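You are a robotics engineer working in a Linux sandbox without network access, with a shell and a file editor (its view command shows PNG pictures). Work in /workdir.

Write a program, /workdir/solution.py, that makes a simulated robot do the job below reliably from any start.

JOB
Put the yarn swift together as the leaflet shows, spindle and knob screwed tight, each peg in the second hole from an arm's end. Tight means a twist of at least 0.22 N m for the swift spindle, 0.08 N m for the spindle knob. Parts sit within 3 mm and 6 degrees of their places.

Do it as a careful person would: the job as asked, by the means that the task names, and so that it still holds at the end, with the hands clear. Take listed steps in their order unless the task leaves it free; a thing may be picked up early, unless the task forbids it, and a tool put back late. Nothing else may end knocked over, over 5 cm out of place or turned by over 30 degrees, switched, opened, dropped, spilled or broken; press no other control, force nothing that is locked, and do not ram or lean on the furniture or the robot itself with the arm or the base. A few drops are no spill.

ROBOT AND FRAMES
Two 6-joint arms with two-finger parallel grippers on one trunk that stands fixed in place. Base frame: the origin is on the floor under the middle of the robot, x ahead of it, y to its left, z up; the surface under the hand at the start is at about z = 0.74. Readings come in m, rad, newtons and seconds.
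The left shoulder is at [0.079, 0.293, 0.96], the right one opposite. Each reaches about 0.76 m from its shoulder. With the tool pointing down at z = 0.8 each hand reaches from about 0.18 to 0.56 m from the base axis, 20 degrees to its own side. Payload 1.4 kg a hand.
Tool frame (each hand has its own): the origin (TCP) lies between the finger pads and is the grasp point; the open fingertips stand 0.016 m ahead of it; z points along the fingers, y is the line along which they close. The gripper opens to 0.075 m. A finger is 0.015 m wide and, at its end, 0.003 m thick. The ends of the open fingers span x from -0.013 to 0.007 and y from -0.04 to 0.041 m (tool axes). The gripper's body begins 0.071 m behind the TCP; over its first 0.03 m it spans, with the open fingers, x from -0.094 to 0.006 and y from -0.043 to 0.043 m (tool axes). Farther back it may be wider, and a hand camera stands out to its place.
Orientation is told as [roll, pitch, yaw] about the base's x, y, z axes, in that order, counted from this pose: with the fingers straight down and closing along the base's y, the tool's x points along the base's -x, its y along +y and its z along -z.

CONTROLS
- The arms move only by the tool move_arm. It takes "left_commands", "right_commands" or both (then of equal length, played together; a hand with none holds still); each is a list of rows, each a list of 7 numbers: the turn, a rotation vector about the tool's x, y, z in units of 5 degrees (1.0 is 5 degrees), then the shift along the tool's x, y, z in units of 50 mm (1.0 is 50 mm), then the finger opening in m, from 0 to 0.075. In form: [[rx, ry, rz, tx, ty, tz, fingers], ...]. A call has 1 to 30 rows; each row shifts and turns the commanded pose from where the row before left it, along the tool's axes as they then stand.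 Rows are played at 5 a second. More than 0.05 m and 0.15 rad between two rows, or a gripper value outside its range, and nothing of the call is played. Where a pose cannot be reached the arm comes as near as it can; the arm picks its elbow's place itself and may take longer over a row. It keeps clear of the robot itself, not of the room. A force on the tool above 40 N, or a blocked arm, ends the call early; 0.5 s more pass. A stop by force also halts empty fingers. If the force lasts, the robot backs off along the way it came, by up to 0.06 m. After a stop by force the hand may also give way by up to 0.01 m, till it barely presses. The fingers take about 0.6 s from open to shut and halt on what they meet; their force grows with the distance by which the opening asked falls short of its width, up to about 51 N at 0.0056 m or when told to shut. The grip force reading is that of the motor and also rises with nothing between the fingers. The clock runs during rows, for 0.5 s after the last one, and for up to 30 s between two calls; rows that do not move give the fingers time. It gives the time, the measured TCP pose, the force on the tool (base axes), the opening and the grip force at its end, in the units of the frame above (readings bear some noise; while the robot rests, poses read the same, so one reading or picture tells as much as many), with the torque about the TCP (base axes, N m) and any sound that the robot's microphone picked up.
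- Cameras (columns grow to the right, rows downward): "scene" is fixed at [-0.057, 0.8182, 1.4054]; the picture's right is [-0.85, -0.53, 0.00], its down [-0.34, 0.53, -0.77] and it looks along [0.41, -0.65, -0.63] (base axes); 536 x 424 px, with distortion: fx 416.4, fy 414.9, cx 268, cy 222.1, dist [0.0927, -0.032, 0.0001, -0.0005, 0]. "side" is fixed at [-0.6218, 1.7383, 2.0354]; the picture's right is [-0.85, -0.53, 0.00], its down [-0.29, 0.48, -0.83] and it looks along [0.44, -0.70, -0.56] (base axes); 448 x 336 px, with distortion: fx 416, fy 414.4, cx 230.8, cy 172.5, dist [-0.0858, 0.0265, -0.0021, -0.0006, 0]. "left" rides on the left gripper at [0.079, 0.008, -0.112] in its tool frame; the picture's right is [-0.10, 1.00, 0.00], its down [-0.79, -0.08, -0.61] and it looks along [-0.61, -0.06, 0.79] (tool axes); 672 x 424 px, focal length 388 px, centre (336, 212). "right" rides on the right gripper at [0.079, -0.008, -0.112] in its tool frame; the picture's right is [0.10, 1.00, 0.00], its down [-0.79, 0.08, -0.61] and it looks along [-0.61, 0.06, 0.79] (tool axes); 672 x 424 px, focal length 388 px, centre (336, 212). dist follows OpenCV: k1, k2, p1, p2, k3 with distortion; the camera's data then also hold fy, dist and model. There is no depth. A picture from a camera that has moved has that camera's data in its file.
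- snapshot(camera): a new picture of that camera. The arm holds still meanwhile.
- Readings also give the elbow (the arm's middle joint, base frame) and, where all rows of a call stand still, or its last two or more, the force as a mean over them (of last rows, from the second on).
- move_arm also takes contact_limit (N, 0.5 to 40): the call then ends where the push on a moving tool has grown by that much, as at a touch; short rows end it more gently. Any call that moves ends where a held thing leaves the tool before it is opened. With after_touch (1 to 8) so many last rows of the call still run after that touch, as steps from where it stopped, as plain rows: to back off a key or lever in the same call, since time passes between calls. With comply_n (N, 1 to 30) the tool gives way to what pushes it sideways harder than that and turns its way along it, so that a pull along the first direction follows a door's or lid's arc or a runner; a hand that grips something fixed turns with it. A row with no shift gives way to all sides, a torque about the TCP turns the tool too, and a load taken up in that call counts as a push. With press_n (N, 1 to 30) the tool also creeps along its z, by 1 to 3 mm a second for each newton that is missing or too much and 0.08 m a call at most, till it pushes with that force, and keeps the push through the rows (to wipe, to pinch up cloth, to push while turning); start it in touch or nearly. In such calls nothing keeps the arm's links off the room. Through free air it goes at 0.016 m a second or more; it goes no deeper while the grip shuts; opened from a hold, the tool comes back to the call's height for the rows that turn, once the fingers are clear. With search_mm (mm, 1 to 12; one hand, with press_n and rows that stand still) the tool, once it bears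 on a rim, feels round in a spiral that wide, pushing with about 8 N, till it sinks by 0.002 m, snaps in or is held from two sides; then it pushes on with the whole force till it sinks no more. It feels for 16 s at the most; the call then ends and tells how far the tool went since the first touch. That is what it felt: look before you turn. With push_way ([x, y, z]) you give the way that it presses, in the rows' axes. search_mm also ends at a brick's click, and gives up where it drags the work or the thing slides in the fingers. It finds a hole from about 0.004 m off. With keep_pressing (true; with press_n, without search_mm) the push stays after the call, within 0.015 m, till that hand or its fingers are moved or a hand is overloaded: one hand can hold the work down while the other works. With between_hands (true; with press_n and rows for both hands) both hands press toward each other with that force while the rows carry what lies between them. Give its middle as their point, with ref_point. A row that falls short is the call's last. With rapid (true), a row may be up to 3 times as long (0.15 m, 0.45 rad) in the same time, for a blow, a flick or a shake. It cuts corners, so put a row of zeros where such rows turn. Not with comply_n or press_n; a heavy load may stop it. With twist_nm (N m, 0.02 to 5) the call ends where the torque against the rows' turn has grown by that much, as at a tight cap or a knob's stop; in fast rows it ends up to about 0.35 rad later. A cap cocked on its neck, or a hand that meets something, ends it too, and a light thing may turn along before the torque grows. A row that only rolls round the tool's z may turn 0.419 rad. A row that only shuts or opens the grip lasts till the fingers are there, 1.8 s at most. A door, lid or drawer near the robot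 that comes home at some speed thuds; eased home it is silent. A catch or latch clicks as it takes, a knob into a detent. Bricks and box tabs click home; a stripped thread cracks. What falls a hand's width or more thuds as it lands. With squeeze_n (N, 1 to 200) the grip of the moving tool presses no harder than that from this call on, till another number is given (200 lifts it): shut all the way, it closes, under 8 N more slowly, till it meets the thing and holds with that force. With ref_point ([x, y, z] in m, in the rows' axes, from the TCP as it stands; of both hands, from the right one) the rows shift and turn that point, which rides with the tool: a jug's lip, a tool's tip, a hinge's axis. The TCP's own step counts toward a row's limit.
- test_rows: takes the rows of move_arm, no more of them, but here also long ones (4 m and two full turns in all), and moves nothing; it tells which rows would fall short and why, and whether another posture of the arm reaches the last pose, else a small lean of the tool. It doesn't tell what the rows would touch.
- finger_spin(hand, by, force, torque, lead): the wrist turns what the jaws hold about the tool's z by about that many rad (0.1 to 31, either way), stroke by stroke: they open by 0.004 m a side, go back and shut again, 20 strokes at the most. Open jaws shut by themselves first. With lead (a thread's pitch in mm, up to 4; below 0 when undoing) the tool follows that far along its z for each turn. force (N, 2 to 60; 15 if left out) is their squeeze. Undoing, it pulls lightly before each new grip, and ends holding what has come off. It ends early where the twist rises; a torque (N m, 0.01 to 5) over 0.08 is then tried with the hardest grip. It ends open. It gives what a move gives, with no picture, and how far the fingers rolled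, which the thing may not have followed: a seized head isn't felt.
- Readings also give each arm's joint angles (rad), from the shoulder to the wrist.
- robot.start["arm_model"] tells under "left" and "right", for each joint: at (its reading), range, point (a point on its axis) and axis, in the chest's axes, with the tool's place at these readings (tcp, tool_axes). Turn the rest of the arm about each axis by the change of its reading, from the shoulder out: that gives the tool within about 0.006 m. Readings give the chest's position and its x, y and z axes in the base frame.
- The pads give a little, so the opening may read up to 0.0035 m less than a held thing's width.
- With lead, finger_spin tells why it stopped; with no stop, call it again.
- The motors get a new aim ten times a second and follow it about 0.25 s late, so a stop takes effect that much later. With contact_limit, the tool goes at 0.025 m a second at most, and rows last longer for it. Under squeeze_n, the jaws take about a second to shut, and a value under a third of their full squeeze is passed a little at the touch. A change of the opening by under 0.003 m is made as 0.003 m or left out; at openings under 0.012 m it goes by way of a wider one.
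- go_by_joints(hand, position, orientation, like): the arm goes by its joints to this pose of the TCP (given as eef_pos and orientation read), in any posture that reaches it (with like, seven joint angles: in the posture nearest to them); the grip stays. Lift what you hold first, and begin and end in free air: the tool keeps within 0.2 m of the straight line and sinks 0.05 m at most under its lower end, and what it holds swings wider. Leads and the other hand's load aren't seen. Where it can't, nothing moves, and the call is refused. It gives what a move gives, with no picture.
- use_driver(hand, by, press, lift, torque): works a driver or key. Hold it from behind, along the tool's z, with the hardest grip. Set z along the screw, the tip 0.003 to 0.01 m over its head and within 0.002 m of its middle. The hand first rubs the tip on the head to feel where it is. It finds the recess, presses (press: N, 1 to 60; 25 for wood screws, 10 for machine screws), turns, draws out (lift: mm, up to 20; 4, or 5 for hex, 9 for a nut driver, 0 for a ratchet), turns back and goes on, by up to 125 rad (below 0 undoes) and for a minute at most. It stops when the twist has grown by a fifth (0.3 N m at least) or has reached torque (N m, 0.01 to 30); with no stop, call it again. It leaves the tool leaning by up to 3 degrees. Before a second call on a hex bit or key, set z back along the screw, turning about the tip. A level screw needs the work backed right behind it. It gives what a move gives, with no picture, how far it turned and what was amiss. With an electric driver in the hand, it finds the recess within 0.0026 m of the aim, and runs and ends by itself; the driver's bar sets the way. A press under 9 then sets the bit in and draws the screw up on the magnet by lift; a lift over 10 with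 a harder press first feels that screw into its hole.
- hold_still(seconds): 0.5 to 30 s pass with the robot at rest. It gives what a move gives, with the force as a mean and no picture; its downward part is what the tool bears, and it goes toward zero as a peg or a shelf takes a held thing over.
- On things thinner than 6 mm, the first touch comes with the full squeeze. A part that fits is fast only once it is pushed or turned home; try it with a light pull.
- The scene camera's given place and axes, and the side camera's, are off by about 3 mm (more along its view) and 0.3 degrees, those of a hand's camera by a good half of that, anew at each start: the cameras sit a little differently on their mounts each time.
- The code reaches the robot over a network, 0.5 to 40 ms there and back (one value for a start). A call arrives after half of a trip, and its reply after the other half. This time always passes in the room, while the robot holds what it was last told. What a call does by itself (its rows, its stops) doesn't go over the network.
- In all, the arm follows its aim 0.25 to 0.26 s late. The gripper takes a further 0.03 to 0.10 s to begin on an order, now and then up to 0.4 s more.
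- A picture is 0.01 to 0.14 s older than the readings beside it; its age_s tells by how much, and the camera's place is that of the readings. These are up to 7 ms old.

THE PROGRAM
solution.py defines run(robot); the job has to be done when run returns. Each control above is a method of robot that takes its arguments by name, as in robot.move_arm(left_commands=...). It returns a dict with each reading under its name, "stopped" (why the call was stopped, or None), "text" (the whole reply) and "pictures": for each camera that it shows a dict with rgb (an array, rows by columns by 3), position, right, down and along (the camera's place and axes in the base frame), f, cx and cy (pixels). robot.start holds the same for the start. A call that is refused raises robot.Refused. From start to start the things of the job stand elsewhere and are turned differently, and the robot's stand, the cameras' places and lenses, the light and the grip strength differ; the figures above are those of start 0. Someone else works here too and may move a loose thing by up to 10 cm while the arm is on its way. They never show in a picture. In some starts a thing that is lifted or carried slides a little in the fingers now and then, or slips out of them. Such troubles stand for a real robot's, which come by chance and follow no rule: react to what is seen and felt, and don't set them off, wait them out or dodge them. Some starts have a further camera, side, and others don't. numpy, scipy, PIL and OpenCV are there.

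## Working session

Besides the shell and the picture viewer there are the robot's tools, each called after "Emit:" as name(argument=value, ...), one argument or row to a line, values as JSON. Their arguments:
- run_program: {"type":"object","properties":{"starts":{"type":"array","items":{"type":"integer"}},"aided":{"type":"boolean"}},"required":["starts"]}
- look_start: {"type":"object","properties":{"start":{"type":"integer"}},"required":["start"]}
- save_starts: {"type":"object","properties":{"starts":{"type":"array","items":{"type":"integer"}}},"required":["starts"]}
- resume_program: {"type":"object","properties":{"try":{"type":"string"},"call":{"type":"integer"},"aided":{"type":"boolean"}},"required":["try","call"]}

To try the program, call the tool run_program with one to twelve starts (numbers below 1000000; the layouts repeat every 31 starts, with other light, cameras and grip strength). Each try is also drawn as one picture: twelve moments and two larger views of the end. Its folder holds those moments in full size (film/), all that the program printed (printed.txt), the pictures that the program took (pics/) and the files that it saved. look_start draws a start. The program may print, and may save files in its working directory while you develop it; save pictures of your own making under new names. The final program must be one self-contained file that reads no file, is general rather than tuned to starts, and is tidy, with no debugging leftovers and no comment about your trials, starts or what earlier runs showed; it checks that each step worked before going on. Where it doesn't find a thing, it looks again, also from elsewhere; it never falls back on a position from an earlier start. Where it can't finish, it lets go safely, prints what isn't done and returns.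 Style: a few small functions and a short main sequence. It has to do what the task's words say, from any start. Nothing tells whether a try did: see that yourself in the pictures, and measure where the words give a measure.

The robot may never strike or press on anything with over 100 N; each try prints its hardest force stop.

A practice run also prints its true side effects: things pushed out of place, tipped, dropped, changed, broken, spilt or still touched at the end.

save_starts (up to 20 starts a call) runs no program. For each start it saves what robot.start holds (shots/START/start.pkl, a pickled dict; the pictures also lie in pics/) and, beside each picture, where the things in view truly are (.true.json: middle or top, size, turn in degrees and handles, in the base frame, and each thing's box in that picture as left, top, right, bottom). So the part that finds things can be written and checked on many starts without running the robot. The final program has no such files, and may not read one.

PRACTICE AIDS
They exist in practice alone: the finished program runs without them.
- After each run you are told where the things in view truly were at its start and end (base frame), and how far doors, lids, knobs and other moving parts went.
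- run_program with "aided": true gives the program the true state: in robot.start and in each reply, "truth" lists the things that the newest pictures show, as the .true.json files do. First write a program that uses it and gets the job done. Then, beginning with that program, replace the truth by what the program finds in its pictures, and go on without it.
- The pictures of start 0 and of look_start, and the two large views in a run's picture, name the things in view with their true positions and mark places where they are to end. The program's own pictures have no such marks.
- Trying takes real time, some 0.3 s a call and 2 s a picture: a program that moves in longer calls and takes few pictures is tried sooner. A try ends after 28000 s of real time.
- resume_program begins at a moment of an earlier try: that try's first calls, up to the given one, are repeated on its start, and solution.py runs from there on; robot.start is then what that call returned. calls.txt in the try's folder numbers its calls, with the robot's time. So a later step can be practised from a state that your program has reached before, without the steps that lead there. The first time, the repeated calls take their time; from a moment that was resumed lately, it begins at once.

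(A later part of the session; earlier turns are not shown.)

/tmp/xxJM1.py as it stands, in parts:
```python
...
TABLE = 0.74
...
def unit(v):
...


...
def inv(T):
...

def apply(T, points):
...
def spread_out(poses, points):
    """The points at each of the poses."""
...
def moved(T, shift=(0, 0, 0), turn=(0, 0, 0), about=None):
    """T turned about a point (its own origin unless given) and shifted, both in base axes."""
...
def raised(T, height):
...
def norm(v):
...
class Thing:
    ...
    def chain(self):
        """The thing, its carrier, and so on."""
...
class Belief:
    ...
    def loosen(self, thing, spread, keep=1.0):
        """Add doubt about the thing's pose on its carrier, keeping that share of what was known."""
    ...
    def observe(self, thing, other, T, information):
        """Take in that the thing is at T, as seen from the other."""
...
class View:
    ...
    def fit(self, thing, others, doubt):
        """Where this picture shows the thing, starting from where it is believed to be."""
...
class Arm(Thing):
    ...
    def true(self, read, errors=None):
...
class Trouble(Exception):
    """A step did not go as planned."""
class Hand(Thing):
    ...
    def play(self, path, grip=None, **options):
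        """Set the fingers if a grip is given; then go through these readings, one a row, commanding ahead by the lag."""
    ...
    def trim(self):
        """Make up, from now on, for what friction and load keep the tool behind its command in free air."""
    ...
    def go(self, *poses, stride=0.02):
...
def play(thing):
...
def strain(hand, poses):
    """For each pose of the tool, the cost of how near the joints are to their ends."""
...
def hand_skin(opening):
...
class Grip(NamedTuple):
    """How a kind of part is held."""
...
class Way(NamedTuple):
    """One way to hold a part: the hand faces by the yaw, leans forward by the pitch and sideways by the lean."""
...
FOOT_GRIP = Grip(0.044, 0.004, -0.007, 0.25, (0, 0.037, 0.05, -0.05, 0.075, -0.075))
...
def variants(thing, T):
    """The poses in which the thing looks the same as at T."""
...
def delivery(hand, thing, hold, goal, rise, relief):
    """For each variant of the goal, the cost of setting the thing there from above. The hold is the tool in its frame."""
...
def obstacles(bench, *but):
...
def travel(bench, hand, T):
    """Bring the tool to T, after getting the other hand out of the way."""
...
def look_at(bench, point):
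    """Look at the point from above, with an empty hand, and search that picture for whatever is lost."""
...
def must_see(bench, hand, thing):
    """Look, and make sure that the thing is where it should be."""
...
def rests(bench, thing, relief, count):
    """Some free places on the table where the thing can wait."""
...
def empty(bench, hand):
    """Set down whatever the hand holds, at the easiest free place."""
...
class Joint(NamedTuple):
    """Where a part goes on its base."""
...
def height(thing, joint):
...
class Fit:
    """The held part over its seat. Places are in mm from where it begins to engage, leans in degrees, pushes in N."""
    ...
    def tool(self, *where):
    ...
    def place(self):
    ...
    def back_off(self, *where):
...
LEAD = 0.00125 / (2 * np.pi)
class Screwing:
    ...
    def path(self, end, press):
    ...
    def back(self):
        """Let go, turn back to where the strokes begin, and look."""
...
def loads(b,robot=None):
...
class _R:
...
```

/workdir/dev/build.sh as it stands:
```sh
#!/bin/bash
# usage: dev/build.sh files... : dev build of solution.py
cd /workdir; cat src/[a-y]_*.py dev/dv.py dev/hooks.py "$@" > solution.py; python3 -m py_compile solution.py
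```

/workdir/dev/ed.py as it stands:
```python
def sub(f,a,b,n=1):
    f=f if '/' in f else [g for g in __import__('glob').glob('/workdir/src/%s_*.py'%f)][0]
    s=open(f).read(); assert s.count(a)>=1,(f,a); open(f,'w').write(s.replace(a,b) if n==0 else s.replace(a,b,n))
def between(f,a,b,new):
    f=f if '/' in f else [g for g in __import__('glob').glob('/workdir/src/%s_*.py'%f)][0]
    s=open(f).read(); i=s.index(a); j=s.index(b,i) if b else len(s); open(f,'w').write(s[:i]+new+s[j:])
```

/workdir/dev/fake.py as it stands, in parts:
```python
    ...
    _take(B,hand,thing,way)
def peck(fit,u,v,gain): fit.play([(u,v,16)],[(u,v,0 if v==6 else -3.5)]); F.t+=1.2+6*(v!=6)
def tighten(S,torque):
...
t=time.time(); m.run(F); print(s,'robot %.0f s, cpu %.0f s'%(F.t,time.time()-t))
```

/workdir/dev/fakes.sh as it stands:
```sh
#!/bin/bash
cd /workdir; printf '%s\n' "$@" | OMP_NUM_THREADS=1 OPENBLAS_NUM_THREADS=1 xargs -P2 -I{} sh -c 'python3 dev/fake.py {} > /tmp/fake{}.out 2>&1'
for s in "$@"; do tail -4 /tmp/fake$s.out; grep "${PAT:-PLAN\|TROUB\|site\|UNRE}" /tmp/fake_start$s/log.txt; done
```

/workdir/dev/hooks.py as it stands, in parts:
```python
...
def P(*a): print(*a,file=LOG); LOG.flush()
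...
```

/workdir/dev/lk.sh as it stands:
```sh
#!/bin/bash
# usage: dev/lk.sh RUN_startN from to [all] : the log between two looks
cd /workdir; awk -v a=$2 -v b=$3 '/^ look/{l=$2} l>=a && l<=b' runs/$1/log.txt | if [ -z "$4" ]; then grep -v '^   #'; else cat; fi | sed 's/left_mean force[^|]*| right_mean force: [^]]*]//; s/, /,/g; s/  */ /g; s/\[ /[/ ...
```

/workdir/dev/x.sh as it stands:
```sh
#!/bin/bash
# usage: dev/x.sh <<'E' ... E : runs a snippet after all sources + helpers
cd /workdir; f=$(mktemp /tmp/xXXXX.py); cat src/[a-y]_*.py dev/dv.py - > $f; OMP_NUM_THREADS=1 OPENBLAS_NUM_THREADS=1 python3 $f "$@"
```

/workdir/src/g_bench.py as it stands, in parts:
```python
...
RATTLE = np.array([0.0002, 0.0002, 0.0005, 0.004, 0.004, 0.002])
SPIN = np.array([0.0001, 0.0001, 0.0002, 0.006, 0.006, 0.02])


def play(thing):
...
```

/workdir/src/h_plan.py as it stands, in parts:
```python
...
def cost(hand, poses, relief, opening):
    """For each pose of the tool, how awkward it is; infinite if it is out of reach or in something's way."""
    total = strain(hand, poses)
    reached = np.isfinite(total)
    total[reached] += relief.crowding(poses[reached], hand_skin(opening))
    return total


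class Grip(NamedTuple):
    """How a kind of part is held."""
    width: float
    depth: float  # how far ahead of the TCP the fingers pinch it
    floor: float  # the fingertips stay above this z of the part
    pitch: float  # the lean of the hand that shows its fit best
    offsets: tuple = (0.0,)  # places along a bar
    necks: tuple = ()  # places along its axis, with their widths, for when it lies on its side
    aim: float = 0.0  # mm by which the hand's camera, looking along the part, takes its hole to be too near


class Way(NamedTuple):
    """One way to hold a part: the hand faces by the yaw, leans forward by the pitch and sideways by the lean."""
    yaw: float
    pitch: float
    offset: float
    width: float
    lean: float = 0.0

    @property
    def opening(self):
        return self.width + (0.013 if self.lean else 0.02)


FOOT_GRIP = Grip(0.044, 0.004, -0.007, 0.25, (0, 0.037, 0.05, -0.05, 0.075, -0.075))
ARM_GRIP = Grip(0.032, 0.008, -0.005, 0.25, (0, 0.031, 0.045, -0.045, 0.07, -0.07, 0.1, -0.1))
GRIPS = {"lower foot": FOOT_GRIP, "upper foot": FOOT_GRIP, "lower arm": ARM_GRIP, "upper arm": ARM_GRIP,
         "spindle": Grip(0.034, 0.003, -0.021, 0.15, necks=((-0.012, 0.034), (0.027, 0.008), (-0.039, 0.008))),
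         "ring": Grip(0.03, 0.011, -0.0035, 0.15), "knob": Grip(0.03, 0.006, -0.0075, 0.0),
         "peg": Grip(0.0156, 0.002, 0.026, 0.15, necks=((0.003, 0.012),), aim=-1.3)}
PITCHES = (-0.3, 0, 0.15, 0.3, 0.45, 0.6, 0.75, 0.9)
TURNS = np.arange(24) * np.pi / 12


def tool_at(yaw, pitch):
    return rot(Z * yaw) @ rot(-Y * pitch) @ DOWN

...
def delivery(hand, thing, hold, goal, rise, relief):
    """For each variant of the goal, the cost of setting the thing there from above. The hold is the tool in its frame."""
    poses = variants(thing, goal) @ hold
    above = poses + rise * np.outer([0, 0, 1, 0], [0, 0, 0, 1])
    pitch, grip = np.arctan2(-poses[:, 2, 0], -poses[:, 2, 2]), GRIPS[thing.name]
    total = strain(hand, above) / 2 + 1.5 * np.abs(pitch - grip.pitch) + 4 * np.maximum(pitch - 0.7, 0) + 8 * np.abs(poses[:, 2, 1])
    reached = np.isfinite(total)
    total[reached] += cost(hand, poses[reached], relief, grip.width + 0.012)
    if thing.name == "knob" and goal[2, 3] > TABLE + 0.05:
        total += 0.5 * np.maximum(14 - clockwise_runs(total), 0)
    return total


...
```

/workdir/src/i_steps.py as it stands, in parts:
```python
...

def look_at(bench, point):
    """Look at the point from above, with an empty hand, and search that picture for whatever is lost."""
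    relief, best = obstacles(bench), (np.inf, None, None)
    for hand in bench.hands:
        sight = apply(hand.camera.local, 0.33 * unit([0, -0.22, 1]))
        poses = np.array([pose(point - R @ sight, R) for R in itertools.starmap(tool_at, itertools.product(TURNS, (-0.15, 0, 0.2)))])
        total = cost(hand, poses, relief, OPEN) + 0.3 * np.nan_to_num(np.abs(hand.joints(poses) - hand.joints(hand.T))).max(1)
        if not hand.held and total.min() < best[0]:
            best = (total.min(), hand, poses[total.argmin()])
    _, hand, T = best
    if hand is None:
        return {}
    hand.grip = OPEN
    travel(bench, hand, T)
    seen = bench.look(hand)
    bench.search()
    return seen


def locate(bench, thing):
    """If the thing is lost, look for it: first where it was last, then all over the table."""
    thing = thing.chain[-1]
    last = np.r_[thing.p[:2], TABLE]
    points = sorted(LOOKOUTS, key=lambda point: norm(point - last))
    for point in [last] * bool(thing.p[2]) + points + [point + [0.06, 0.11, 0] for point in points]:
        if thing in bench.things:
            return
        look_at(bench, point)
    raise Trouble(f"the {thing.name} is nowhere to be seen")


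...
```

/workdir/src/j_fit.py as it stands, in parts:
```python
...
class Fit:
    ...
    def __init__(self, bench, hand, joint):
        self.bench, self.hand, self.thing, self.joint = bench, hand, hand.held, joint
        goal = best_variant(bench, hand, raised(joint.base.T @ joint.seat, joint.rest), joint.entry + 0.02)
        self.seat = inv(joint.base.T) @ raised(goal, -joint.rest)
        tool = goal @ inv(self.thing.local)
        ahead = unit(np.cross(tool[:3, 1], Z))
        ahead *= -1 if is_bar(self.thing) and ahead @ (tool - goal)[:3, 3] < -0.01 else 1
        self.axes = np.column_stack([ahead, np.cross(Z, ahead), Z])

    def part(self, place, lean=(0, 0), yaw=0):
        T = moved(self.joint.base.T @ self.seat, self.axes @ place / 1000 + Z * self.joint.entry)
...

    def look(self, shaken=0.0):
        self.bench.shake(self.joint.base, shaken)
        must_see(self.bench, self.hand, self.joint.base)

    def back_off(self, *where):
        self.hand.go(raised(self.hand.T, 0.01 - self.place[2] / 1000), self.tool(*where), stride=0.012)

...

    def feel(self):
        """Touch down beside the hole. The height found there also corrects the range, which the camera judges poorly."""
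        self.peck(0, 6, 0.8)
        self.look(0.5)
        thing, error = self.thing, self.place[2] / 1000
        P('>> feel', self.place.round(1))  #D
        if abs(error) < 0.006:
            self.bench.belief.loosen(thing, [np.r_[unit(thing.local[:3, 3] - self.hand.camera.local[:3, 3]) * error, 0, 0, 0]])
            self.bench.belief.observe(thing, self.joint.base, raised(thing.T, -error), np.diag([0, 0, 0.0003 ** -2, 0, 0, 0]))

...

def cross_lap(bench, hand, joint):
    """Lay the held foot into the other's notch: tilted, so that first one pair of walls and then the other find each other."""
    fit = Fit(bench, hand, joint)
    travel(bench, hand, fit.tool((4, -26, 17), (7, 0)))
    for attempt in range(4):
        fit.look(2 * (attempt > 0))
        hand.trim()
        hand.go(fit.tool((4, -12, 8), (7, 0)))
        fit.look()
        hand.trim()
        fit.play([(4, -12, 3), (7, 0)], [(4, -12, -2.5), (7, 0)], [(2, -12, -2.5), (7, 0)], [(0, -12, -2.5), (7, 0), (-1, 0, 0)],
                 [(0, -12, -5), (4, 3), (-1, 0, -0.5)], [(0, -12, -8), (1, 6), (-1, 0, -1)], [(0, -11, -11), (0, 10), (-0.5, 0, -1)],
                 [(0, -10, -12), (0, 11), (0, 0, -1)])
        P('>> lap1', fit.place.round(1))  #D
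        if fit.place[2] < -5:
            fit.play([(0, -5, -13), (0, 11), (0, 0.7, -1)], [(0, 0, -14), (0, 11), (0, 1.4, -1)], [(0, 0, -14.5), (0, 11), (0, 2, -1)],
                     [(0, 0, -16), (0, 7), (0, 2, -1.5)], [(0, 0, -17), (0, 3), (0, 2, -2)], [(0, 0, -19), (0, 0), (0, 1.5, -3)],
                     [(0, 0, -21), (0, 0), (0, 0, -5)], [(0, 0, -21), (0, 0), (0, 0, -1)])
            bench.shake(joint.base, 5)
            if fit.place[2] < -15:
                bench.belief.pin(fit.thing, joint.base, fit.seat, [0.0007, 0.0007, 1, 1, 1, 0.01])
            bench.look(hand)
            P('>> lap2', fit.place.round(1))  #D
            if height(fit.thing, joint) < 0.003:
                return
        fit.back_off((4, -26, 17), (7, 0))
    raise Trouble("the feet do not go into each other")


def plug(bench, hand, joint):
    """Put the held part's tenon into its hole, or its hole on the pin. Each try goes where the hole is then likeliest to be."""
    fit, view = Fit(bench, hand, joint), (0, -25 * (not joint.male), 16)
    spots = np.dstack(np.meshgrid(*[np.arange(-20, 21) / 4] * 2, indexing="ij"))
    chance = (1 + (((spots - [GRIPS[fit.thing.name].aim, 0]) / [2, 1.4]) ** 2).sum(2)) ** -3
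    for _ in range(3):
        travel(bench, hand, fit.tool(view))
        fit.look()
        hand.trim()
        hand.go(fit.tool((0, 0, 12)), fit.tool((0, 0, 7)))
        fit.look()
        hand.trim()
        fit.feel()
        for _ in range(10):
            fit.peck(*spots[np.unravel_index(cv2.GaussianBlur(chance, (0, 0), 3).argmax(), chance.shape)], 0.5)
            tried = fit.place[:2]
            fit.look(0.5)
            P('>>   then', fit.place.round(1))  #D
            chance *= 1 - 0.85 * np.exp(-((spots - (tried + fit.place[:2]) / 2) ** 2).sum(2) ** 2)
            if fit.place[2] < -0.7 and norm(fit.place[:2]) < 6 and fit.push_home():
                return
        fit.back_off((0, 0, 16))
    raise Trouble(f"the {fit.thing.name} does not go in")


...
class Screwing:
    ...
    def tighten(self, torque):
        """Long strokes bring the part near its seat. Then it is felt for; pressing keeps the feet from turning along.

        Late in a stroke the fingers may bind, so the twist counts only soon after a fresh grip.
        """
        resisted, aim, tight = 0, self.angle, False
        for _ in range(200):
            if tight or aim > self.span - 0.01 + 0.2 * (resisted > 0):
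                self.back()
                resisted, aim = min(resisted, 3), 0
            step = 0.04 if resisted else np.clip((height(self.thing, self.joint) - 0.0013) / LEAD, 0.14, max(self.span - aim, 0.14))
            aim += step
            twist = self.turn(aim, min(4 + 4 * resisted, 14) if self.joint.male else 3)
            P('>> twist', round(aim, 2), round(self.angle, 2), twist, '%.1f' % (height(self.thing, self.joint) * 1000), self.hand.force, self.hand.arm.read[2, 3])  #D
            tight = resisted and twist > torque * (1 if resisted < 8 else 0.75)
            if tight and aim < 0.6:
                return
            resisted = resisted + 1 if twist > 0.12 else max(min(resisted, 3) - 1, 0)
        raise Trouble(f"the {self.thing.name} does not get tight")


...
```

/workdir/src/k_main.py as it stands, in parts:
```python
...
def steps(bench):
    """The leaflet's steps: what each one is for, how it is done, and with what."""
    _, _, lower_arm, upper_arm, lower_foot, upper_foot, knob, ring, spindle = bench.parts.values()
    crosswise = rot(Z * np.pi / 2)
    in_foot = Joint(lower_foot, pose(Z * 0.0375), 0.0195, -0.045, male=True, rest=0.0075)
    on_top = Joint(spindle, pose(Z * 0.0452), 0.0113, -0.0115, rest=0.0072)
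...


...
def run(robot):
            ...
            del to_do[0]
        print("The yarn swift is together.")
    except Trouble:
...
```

```bash
cd /workdir; grep -B7 -A5 'TROUBLE screw' runs/024_start17/log.txt | sed 's/left_mean force[^|]*| right_mean force: [^]]*]//; s/, /,/g; s/  */ /g' | cut -c1-300; echo; grep -B3 -A1 'TROUBLE screw' runs/024_start10/log.txt | sed 's/, /,/g; s/  */ /g'| cut -c1-300; echo; W=220 dev/lk.sh 024_start9 95 101;  echo; W=260 dev/lk.sh 024_start17 19 23 all; grep '>> screw' runs/024*/log.txt | cut -d/ -f2,3 | sed 's/log.txt:>> screw//' | cut -c10-32 | tr '\n' ';'
```

```text
>> twist 3.77 3.77 0.04 1.2 [ 1.9 -0.8 2.4] 0.7869
 #130 202.0s l 1r {'rapid': True} [0.3842,0.209,0.787] F [0.9,-0.2,3.2] M [0.14,0.09,0.01] g 0.0329 54 
>> twist 3.91 3.91 0.01 1.2 [ 0.9 -0.2 3.2] 0.787
 #131 202.9s l 1r {'rapid': True} [0.3838,0.2074,0.787] F [2.3,-0.5,3.2] M [-0.1,0.23,0.05] g 0.0329 54 
>> twist 4.05 4.04 0.05 1.2 [ 2.3 -0.5 3.2] 0.787
 #132 203.6s l 1r [0.3837,0.2079,0.7868] F [1.5,-0.2,3.1] M [-0.03,0.11,0.05] g 0.0329 54 left hand out of reach,approached as far as the arm can: row 1 (row 1: joint 6 at its end (1 is at the shoulder); short by 0.014 m and 0.035 rad)
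 #133 204.3s l go_by_joints {'position': [0.3837,0.2079,0.7868],'orientation': [0.023,0.03,-2.445],'like': [0.401,0.412,0.0,2.173,0.524,1.587,-2.044]} [0.3848,0.2092,0.7876] F [0.1,-0.3,0.0] M [-0.02,0.09,0.01] g 0.0329 54 
TROUBLE screw the left arm was stopped: it fell short
== checkpoint trouble_133 call 133 t 204
 #134 205.6s l 1r [0.3843,0.2092,0.7874] F [0.2,-1.3,-0.9] M [0.0,0.01,0.02] g 0.0469 0 
 #135 207.5s l 7r [0.3284,0.2257,0.8261] F [1.6,-0.5,-1.3] M [-0.04,-0.02,0.01] g 0.0469 0 
>> screw left 0 3.926990816987241
 #136 215.1s l 30r [0.3404,0.2067,0.8983] F [-1.2,-0.3,-0.6] M [-0.01,-0.02,-0.03] g 0.0539 0 

>> twist 4.09 4.08 0.07 2.8 [ 0.5 -1.5 14.2] 0.7805
 #613 882.0s l 1r {'rapid': True} [0.394,0.1721,0.7804] F [2.0,-1.4,13.4] M [0.23,0.42,0.08] g 0.0327 56 left hand out of reach,approached as far as the arm can: row 1 (row 1: joint 6 at its end (1 is at the shoulder); short by 0.007 m and 0.052 rad)
 #614 882.8s l go_by_joints {'position': [0.394,0.1721,0.7804],'orientation': [0.031,0.023,-2.526],'like': [0.478,0.485,0.0,2.086,0.531,1.578,-2.047]} [0.3953,0.1713,0.782] F [-0.5,-0.1,1.4] M [0.06,0.13,0.03] g 0.0327 54 
TROUBLE screw the left arm was stopped: it fell short
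== checkpoint trouble_614 call 614 t 883

 look 95 left Larm Uarm Lfoot. spindle. Ufoot. block ring. knob
>> then [0.8 0.2 -3.6]
 look 96 left Larm(0,-1,-0|0.7) Uarm Lfoot. spindle Ufoot. block ring. knob
>> home [0.9 -0. -9.1] -20.3
 look 97 left Larm Uarm Lfoot. spindle Ufoot. ring. block knob
>> home [1.1 -0.3 -11.9] -20.3
 look 98 left Larm Uarm Lfoot. spindle Ufoot. ring. block knob
>> home [0.9 -0.1 -11.9] -20.3
 look 99 left Uarm(1,-1,5|2.0) Larm(-1,-0,-0|0.7) Lfoot block knob Ufoot. spindle ring.
 look 100 left Larm(-0,1,0|0.5) Ufoot Uarm Lfoot block spindle peg peg ring. peg knob peg.
>> upper arm left off [0.2 -0.1 8.4] tilt [0.2 0.7] yaw -0.2 true [0.383,0.3,0.822] y-5 est-true [2.3 -0.9 -0.]
TROUBLE mount the upper arm does not sit as it should
== checkpoint trouble_309 call 309 t 472
PLAN upper arm 1.4 left [0. 0.3 0.04 0.03 0.]
 look 101 left Uarm(0,-1,-0|0.2) Larm Lfoot block Ufoot. spindle! knob ring. spindle!

 look 19 left peg spindle block peg peg peg
 #51 80.2s l 2r [0.463,0.0012,0.8275] F [-2.7,1.9,0.7] M [0.0,0.03,0.0] g 0.0538 0 
 #52 81.4s l 3r [0.4619,-0.0002,0.8015] F [-2.9,1.8,0.3] M [-0.01,-0.03,-0.02] g 0.0538 0 
 look 20 left spindle peg block peg peg
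 #54 82.4s l 1r [0.4618,-0.001,0.7974] F [1.2,-0.2,1.1] M [0.03,0.01,-0.01] g 0.0538 0 
 #55 83.2s l 1r [0.4612,0.001,0.7946] F [2.0,-2.4,-0.7] M [0.04,0.01,-0.02] g 0.0538 0 
 #56 84.5s l 1r [0.4602,0.0008,0.7928] F [-2.2,3.5,1.4] M [-0.04,-0.04,0.01] g 0.0330 54 
 #57 85.8s l 4r [0.4572,0.0031,0.8161] F [-0.5,0.6,-0.6] M [0.0,-0.04,-0.04] g 0.0330 54 
 look 21 left block peg peg spindle peg peg
 #59 88.6s l 10r [0.42,0.1591,0.8353] F [2.4,-1.1,1.0] M [0.01,-0.02,0.04] g 0.0000 38 stopped in row 7 (left hand): the held thing left the tool; the commanded pose is now the measured one
 #60 89.3s l go_by_joints {'position': [0.42,0.1591,0.8353],'orientation': [0.024,-0.283,-0.93],'like': [0.377,0.466,0.0,1.827,0.593,1.445,-0.534]} [0.4198,0.1591,0.8349] F [-0.3,0.1,-0.1] M [-0.03,0.02,0.02] g 0.0000 38 
TROUBLE mount the left arm was stopped: stopped in row 7 (left hand): the held thing left the tool; the commanded pose is now the measured one
== checkpoint trouble_60 call 60 t 89
 #61 90.6s l 1r [0.4197,0.1588,0.8349] F [0.5,0.6,0.4] M [0.0,-0.01,-0.01] g 0.0140 0 
 #62 91.9s l 4r [0.4178,0.1596,0.8713] F [-0.4,0.8,-0.9] M [0.0,0.01,-0.01] g 0.0140 0 
 #63 93.7s l 5r [0.3793,0.2479,0.9133] F [0.8,-0.5,1.5] M [0.04,-0.02,0.0] g 0.0750 0 
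 look 22 left Lfoot Uarm Ufoot block ring peg
 found spindle [0.382,0.114,0.757] lying
PLAN spindle 3.3 left [3.14 0.7 -0.01 0.03 0.]
 #65 101.6s l 14r [0.386,0.1248,0.8057] F [0.1,0.8,0.4] M [0.01,-0.01,0.03] g 0.0540 0 
 look 23 left block(-1,0,1|0.3) Uarm spindle Lfoot peg Ufoot(1,0,-0|0.3) peg peg.
 #67 103.0s l 2r [0.3815,0.1062,0.7869] F [0.1,-0.7,-0.9] M [0.04,0.03,-0.01] g 0.0540 0 
 #68 104.0s l 2r [0.3802,0.1061,0.7647] F [-0.4,0.1,0.6] M [0.01,0.03,0.0] g 0.0540 0 
0/ left 0 3.66519142918;0/ left 0 3.66519142918;1/ left 0 3.92699081698;1/ left 0 3.92699081698;10/ left 0 3.9269908169;10/ left 0 3.9269908169;12/ left 0 3.9269908169;12/ left 0 3.9269908169;14/ left 0 3.9269908169;14/ left 0 3.9269908169;16/ left 0 3.9269908169;16/ left 0 3.9269908169;17/ left 0 3.9269908169;17/ left 0 3.9269908169;17/ left 0 3.9269908169;2/ left 0 3.92699081698;2/ left 0 3.92699081698;4/ left 0 3.92699081698;4/ left 0 3.92699081698;7/ left 0 3.92699081698;7/ left 0 3.92699081698;9/ left 0 3.92699081698;9/ left 0 3.92699081698;
```

```bash
cd /workdir; python3 - <<'E'
import re,glob
for d in sorted(glob.glob('/workdir/runs/024_start*/log.txt')):
    out=[];seq=[]
    for l in open(d):
        if l.startswith('>> twist'):
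            w=l.split(); seq.append((float(w[2]),float(w[4]),float(w[5])))
        m=re.match(r'>> (\w+) tight off (\[.*?\])',l)
        if m:
            k=next((i for i in range(len(seq)) if all(s[1]>0.1 for s in seq[i:i+3])),0)
            print(d.split('start')[1].split('/')[0],m[1],len(seq),re.sub(' +',' ',m[2]),' '.join('%.1f:%.2f'%s[:2] for s in seq[-9:]),'h',seq[-1][2]); seq=[]
E
```

```text
0 spindle 57 [-0.1 0. 0.3] 1.2:0.26 1.2:0.36 1.3:0.48 0.0:0.28 0.1:0.17 0.1:0.08 0.2:0.26 0.2:0.37 0.2:0.43 h 0.3
0 knob 68 [ 0.2 0.2 -0.1] 1.4:0.07 1.5:0.16 1.6:0.18 1.6:0.19 1.7:0.15 1.7:0.18 1.7:0.19 1.8:0.32 0.0:0.31 h -0.0
1 spindle 69 [ 0.6 -1.1 -0.1] 2.1:0.09 2.2:0.08 2.4:0.19 2.4:0.37 2.5:0.33 2.5:0.42 2.5:0.53 0.0:0.34 0.1:0.51 h -0.1
1 knob 41 [ 0.1 -0.1 0.5] 2.8:0.02 2.9:0.04 3.1:0.07 3.2:0.06 3.4:0.14 3.4:0.12 3.5:0.18 3.6:0.34 0.0:0.34 h 0.4
10 spindle 68 [ 0.3 -0.1 0. ] 2.2:0.37 2.2:0.32 2.3:0.28 2.3:0.26 2.3:0.23 2.4:0.39 2.4:0.39 0.0:0.26 0.1:0.57 h 0.0
12 spindle 57 [-0.1 0.3 0.1] 2.0:0.08 2.1:0.11 2.3:0.07 2.4:0.30 2.5:0.33 2.5:0.36 2.5:0.55 0.0:0.39 0.1:0.52 h 0.1
12 knob 46 [-0.1 0. 0.5] 0.1:0.04 0.3:0.10 0.4:0.14 0.5:0.15 0.5:0.15 0.5:0.18 0.6:0.13 0.6:0.30 0.0:0.27 h 0.4
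14 spindle 54 [-0.2 0. 0.3] 2.0:0.08 2.1:0.08 2.2:0.05 2.4:0.18 2.4:0.27 2.5:0.37 2.5:0.45 0.0:0.19 0.1:0.43 h 0.2
14 knob 39 [0.2 0.1 0.7] 2.5:0.09 2.7:0.10 2.8:0.14 2.8:0.16 2.9:0.17 2.9:0.15 3.0:0.22 3.0:0.37 0.0:0.32 h 0.6
16 spindle 118 [ 0.2 -0.1 -0.2] 2.2:0.13 2.3:0.21 2.3:0.28 2.4:0.42 2.4:0.44 0.0:0.31 0.1:0.25 0.1:0.42 0.2:0.68 h -0.2
16 knob 34 [0.1 0.1 0.7] 2.5:0.01 2.7:0.12 2.8:0.14 2.8:0.14 2.9:0.17 2.9:0.17 3.0:0.19 3.0:0.34 0.0:0.25 h 0.7
17 spindle 63 [-0.1 -0.1 -0. ] 1.8:0.04 2.0:0.07 2.1:0.19 2.1:0.24 2.2:0.31 2.2:0.48 0.0:0.19 0.1:0.42 0.1:0.50 h 0.0
17 knob 49 [ 0.3 -0. 0.2] 2.4:0.05 2.5:0.05 2.7:0.04 2.8:0.10 2.9:0.12 3.1:0.17 3.1:0.17 3.2:0.40 0.0:0.31 h 0.2
2 spindle 46 [-0.4 0. 0.6] 2.4:0.09 2.5:0.26 2.6:0.27 2.6:0.37 2.6:0.33 2.7:0.38 2.7:0.45 0.0:0.22 0.1:0.45 h 0.6
2 knob 49 [-0.1 0.1 0.2] 2.2:0.04 2.4:0.04 2.5:0.10 2.7:0.14 2.7:0.10 2.8:0.20 2.9:0.19 2.9:0.38 0.0:0.42 h 0.2
4 spindle 49 [ 0.2 -0. 0.6] 2.7:0.17 2.8:0.26 2.8:0.34 2.8:0.37 0.0:0.28 0.1:0.07 0.1:0.29 0.2:0.33 0.2:0.43 h 0.6
4 knob 66 [ 0. 0.1 -0. ] 2.2:0.03 2.4:0.04 2.5:0.07 2.7:0.12 2.8:0.17 2.8:0.16 2.9:0.14 2.9:0.26 0.0:0.28 h -0.1
7 spindle 57 [-0.1 0.3 0.2] 2.4:0.15 2.4:0.23 2.5:0.35 2.5:0.39 2.5:0.44 0.0:0.04 0.1:0.16 0.1:0.42 0.2:0.46 h 0.1
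7 knob 51 [0.1 0.1 0.3] 2.8:0.13 2.8:0.11 3.0:0.14 3.0:0.14 3.1:0.13 3.1:0.10 3.1:0.11 3.2:0.33 0.0:0.28 h 0.3
9 spindle 50 [ 0. -0. 0.4] 2.2:0.10 2.4:0.19 2.4:0.23 2.5:0.34 2.5:0.42 2.5:0.50 0.0:0.24 0.1:0.41 0.1:0.61 h 0.4
9 knob 45 [-0.3 -0. 0.6] 2.5:0.03 2.7:0.10 2.8:0.19 2.8:0.14 2.9:0.18 2.9:0.19 3.0:0.14 3.0:0.40 0.0:0.36 h 0.6
```

```bash
cd /workdir; cp -r src bak/src_024; PYTHONPATH=dev python3 - <<'E'
from ed import *
sub('i','''    thing = thing.chain[-1]
    last = np.r_[thing.p[:2], TABLE]
''','''    thing = thing.chain[-1]
    if thing not in bench.lost:
        return
    last = np.r_[thing.p[:2], TABLE]
''')
sub('i','''        if thing in bench.things:
            return
        look_at(bench, point)
''','''        look_at(bench, point)
        if thing not in bench.lost:
            return
''')
# grips
between('h','class Grip(','class Way(','''class Grip(NamedTuple):
    """How a kind of part is held."""
    width: float
    depth: float  # how far ahead of the TCP the fingers pinch it
    floor: float  # the fingertips stay above this z of the part
    pitch: float  # the lean of the hand that shows its fit best
    steep: float  # beyond this lean the camera shows its fit poorly
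    aim: float = 0.0  # mm by which its hole lies farther ahead than the camera makes it seem
    offsets: tuple = (0.0,)  # places along a bar
    necks: tuple = ()  # places along its axis, with their widths, for when it lies on its side


''')
between('h','FOOT_GRIP = ','PITCHES = ','''FOOT_GRIP = Grip(0.044, 0.004, -0.007, 0.25, 0.7, offsets=(0, 0.037, 0.05, -0.05, 0.075, -0.075))
ARM_GRIP = Grip(0.032, 0.008, -0.005, 0.25, 0.7, 0.6, (0, 0.031, 0.045, -0.045, 0.07, -0.07, 0.1, -0.1))
GRIPS = {"lower foot": FOOT_GRIP, "upper foot": FOOT_GRIP, "lower arm": ARM_GRIP, "upper arm": ARM_GRIP,
         "spindle": Grip(0.034, 0.003, -0.021, 0.15, 0.55, necks=((-0.012, 0.034), (0.027, 0.008), (-0.039, 0.008))),
         "ring": Grip(0.03, 0.011, -0.0035, 0.15, 0.55, -0.5),
         "knob": Grip(0.03, 0.006, -0.0075, 0.0, 0.7),
         "peg": Grip(0.0156, 0.002, 0.026, 0.15, 0.33, -0.9, necks=((0.003, 0.012),))}
''')
between('h','    total = strain(hand, above) / 2','    reached = np.isfinite(total)\n    total[reached] += cost','''    total = strain(hand, above) / 2 + 1.5 * np.abs(pitch - grip.pitch) + 8 * np.abs(poses[:, 2, 1])
    total += (20 if thing.name == "peg" else 5) * np.maximum(pitch - grip.steep, 0) * (goal[2, 3] > TABLE + 0.02)
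''')
# fit
between('j','    def look(self, shaken','    def back_off','''    @property
    def sunk(self):
        """How far the part is above the level at which it was felt to rest, by the arm's readings alone."""
        now, then = (apply(self.hand.arm.true(read), self.tip)[2] for read in (self.hand.arm.read, self.level))
        return (now - then) * 1000

    def shake(self, size):
        """The base may have moved. The arms rock when a peg presses on them."""
        self.bench.shake(self.joint.base, size)
        if self.thing.name == "peg":
            self.bench.belief.loosen(self.joint.base, ROCK * size)

    def look(self, shaken=0.0):
        self.shake(shaken)
        must_see(self.bench, self.hand, self.joint.base)

''')
between('j','    def feel(self)','def cross_lap','''    def rests(self):
        """Take in that the part rests on its base's face."""
        T = raised(self.thing.T, -self.place[2] / 1000)
        self.bench.belief.observe(self.thing, self.joint.base, T, np.diag([0, 0, 0.0003 ** -2, 0, 0, 0]))

    def feel(self):
        """Touch down beside the hole till the base yields no more. This corrects the range, which the camera judges poorly."""
        thing, hand = self.thing, self.hand
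        for _ in range(4):
            self.peck(0, 6, 0.8)
            self.look(1)
            error = self.place[2]
            P('>> feel', self.place.round(1))  #D
            self.level, self.tip = hand.arm.read, apply(thing.local, Z * self.joint.mouth)
            sight = unit(thing.local[:3, 3] - hand.camera.local[:3, 3])
            self.bench.belief.loosen(thing, [np.r_[sight * min(abs(error), 2 if thing.name == "peg" else 6) / 1000, 0, 0, 0]])
            self.shake(abs(error) / 4)
            self.rests()
            if error > -2.5:
                return
        raise Trouble(f"the {thing.name} finds nothing to rest on")

    def push_home(self):
        """Press the part down in growing steps, rocking it a little, for as long as it sinks. True if it is well in."""
        depth, stuck = (self.joint.rest - self.joint.entry) * 1000, False
        for step in (4, 8, 16, 16, 16):
            (u, v, top), sunk = self.place, self.sunk
            end = max(top - step, depth)
            heights = np.linspace(top + 2 * stuck, end, int(abs(top - end) / 4) + 2 + 2 * stuck)
            self.play(*[[(u, v, h), (np.cos(2 * k), np.sin(2 * k)), (0, 0, -0.7 * (k > 0 or not stuck))] for k, h in enumerate(heights)],
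                      [(u, v, end), (0, 0), (0, 0, -3)], [(u, v, end)])
            self.shake(1)
            self.bench.look(self.hand)
            P('>> home', self.place.round(1), round(depth, 1), round(self.sunk, 1))  #D
            if max(self.place[2], self.sunk) < min(depth + 3, depth / 2):
                return True
            stuck = self.sunk > sunk - 1.2
            if stuck and self.sunk > -2.5:
                break
        return max(self.place[2], self.sunk) < -7 and self.thing.name != "upper arm"


''')
sub('j','''        self.axes = np.column_stack([ahead, np.cross(Z, ahead), Z])
''','''        self.axes = np.column_stack([ahead, np.cross(Z, ahead), Z])
        self.pitch, self.level, self.tip = np.arctan2(-tool[2, 0], -tool[2, 2]), None, None
''')
between('j','    fit, view = Fit(bench, hand, joint)','    raise Trouble(f"the {fit.thing.name} does not go in")','''    fit = Fit(bench, hand, joint)
    spots = np.dstack(np.meshgrid(*[np.arange(-24, 25) / 4] * 2, indexing="ij"))
    chance = (1 + (((spots - [GRIPS[fit.thing.name].aim, 0]) / [1.7 + 3 * max(fit.pitch, 0), 1.3]) ** 2).sum(2)) ** -3
    for _ in range(5):
        travel(bench, hand, fit.tool((0, -25 * (not joint.male), 16)))
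        fit.look(1)
        hand.trim()
        hand.go(fit.tool((0, 0, 12)), fit.tool((0, 0, 7)))
        fit.look()
        hand.trim()
        fit.feel()
        for _ in range(10):
            fit.peck(*spots[np.unravel_index(cv2.GaussianBlur(chance, (0, 0), 3).argmax(), chance.shape)], 0.5)
            fit.look(0.5)
            P('>>   then', fit.place.round(1), round(fit.sunk, 1))  #D
            if abs(fit.sunk) < 0.8:
                fit.rests()
            chance *= 1 - 0.85 * np.exp(-((spots - fit.place[:2]) ** 2).sum(2) ** 2)
            if min(fit.sunk, fit.place[2] + 1.5) < -0.8 and norm(fit.place[:2]) < 6 and fit.push_home():
                return
        fit.back_off((0, 0, 16))
    if fit.thing.name != "peg":
        hand.mishaps.append(fit.thing.name)
''')
sub('j','''    if fit.thing.name != "peg":
        hand.mishaps.append(fit.thing.name)
''','''    if fit.thing.name != "peg":
        empty(bench, hand)
''')
sub('g','''SPIN = np.array([0.0001, 0.0001, 0.0002, 0.006, 0.006, 0.02])
''','''SPIN = np.array([0.0001, 0.0001, 0.0002, 0.006, 0.006, 0.02])
ROCK = np.array([0, 0, 0, 0.02, 0.02, 0])
''')
between('j','            if tight or aim > self.span','            aim += step','''            if tight or aim + (0.04 if resisted else 0.14) > self.span + 0.02:
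                self.back()
                resisted, aim = min(resisted, 3), 0
            step = 0.04 if resisted else np.clip((height(self.thing, self.joint) - 0.0013) / LEAD, 0.14, max(self.span - aim, 0.14))
''')
sub('k','in_foot = Joint(lower_foot,','in_foot = Joint(upper_foot,')
sub('/workdir/dev/fake.py',"def peck(fit,u,v,gain): fit.play([(u,v,16)],[(u,v,0 if v==6 else -3.5)])","def peck(fit,u,v,gain): fit.play([(u,v,16)],[(u,v,0 if v==6 else -3.5)])")
E
dev/build.sh; PAT='TROUB\|UNRE\|PLAN peg\|>> peg [0-9]\|PLAN spi\|>> turn ' dev/fakes.sh 0 1 4 7 12 19 | cut -c1-100 | tr '\n' ';' | sed 's/  */ /g; s/The yarn swift is together./\n/g'
dev/x.sh <<'E'
f=sorted(glob.glob('/workdir/runs/024_start112/cp_trouble*'),key=os.path.getmtime)[-1]
B,n,_=loads(open(f,'rb').read(),_R())
h=[h for h in B.hands if h.held][0]; t=h.held; print(h.name,t.local.round(3))
rel=obstacles(B,t); pl=rests(B,t,rel,100); print(len(pl))
hold=inv(t.local)
for p in pl[:3]:
    ps=variants(t,p)@hold; print(p[:2,3],strain(h,ps).round(0),spread_out(ps,hand_skin(.046))[...,2].min(1).round(3)[:24].max())
print(np.sort([delivery(h,t,hold,p,.02,rel).min() for p in pl])[:10])
E
```

```text
;0 robot 586 s, cpu 28 s;PLAN spindle 2.8 left [4.71 0.15 0. 0.03 0. ];>> peg 0.8 0;PLAN peg 0.8 left [5.5 0.3 0. 0.02 0. ];>> peg 1.2 0;PLAN peg 1.2 right [0.52 0.3 0. 0.02 0. ];>> peg 1.7 0;PLAN peg 1.7 left [5.5 0.3 0. 0.02 0. ];>> peg 4.0 0;PLAN peg 4.0 left [5.5 0.45 0. 0.02 0. ];>> turn -1.57 -1.57 lower arm left [0. 0.6 0.07 0.03 0. ];
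;1 robot 657 s, cpu 46 s;PLAN spindle inf None None;PLAN spindle 3.6 left [ 3.14 0.6 -0.01 0.03 0. ];>> peg 0.8 0;PLAN peg 0.8 right [1.05 0.3 0. 0.02 0. ];>> peg 0.8 0;PLAN peg 0.8 right [0.26 0.3 0. 0.02 0. ];>> peg 3.5 3.141592653589793;>> turn -3.14 -3.14 upper arm left [3.14 0. 0.07 0.03 0. ];PLAN peg 1.0 right [0.52 0.3 0. 0.02 0. ];>> peg 2.9 0;PLAN peg 2.9 right [ 4.45 -0.3 0. 0.02 0. ];>> turn 1.57 1.57 upper arm left [3.14 0.6 0.07 0.03 0. ];
;4 robot 628 s, cpu 31 s;PLAN spindle 4.6 left [ 3.14 0.9 -0.01 0.03 -0.4 ];>> peg 0.8 0;PLAN peg 0.8 right [1.57 0.3 0. 0.02 0. ];>> peg 0.8 0;PLAN peg 0.8 right [0. 0.3 0. 0.02 0. ];>> peg 3.3 3.141592653589793;>> turn -3.14 -3.14 upper arm left [3.14 0. 0.07 0.03 0. ];PLAN peg 0.9 right [1.05 0.3 0. 0.02 0. ];>> peg 0.8 0;PLAN peg 0.8 right [0. 0.3 0. 0.02 0. ];>> turn 1.57 1.57 upper arm left [3.14 0.6 0.07 0.03 0. ];
;7 robot 640 s, cpu 39 s;PLAN spindle inf None None;PLAN spindle 3.4 left [ 3.14 0.8 -0.01 0.03 0. ];>> peg 0.7 0;PLAN peg 0.7 right [5.5 0.3 0. 0.02 0. ];>> peg 0.7 0;PLAN peg 0.7 right [0. 0.3 0. 0.02 0. ];>> peg 3.1 3.141592653589793;>> turn -3.14 -2.95 lower arm left [0. 0. 0.07 0.03 0. ];>> turn -0.2 -0.2 upper arm left [3.14 0.45 0.07 0.03 0. ];PLAN peg 0.7 right [5.5 0.15 0. 0.02 0. ];>> peg 0.8 0;PLAN peg 0.8 right [0. 0.3 0. 0.02 0. ];>> turn 1.57 1.57 upper arm left [3.14 0.6 0.07 0.03 0. ];
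;12 robot 679 s, cpu 54 s;PLAN spindle 6.5 left [ 0. -0.5 -0.01 0.03 0.2 ];PLAN spindle 2.9 left [ 3.14 0.9 -0.01 0.03 0. ];>> peg 0.7 0;PLAN peg 0.7 right [1.31 0.15 0. 0.02 0. ];>> peg 0.7 0;PLAN peg 0.7 right [0.26 0.3 0. 0.02 0. ];>> peg 3.2 3.141592653589793;>> turn -3.14 -2.95 upper arm left [0. 0. 0.07 0.03 0. ];>> turn -0.2 -0.2 lower arm left [0. 0.45 0.07 0.03 0. ];PLAN peg 0.8 right [1.05 0.3 0. 0.02 0. ];>> peg 0.8 0;PLAN peg 0.8 right [0.26 0.3 0. 0.02 0. ];>> turn -1.57 -1.57 upper arm left [3.14 0.6 0.07 0.03 0. ];
;19 robot 685 s, cpu 48 s;PLAN spindle inf None None;PLAN spindle 3.2 left [ 3.14 0.9 -0.01 0.03 0. ];>> peg 1.3 0;PLAN peg 1.3 right [0.26 0.3 0. 0.02 0. ];>> peg 3.6 3.141592653589793;>> turn -3.14 -3.14 lower arm left [0. 0. 0.07 0.03 0. ];PLAN peg 1.3 right [0.26 0.3 0. 0.02 0. ];>> peg 6.9 0;PLAN peg 6.9 right [0. 0.6 0. 0.02 0. ];>> peg 9.4 3.141592653589793;>> turn -3.14 -3.14 lower arm left [3.14 0.6 0.07 0.03 0. ];PLAN peg 6.9 right [0.26 0.6 0. 0.02 0. ];>> turn 1.57 1.57 lower arm left [3.14 0.6 0.07 0.03 0. ];right [[-0.76 -0.   -0.65 -0.02]
 [ 0.02  1.   -0.03 -0.  ]
 [ 0.65 -0.03 -0.76 -0.01]
 [ 0.    0.    0.    1.  ]]
100
[0.57 0.42] [inf inf inf inf inf inf inf inf inf inf inf inf inf inf inf inf inf inf inf inf inf inf inf inf] 0.733
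[ 0.55 -0.31] [inf inf inf inf inf inf inf inf inf inf inf inf inf inf inf inf inf inf inf  0.  0.  0.  0.  0.] 0.733
[0.6  0.31] [inf inf inf inf inf inf inf inf inf inf inf inf inf inf inf inf inf inf inf inf inf inf inf inf] 0.733
[inf inf inf inf inf inf inf inf inf inf]
```

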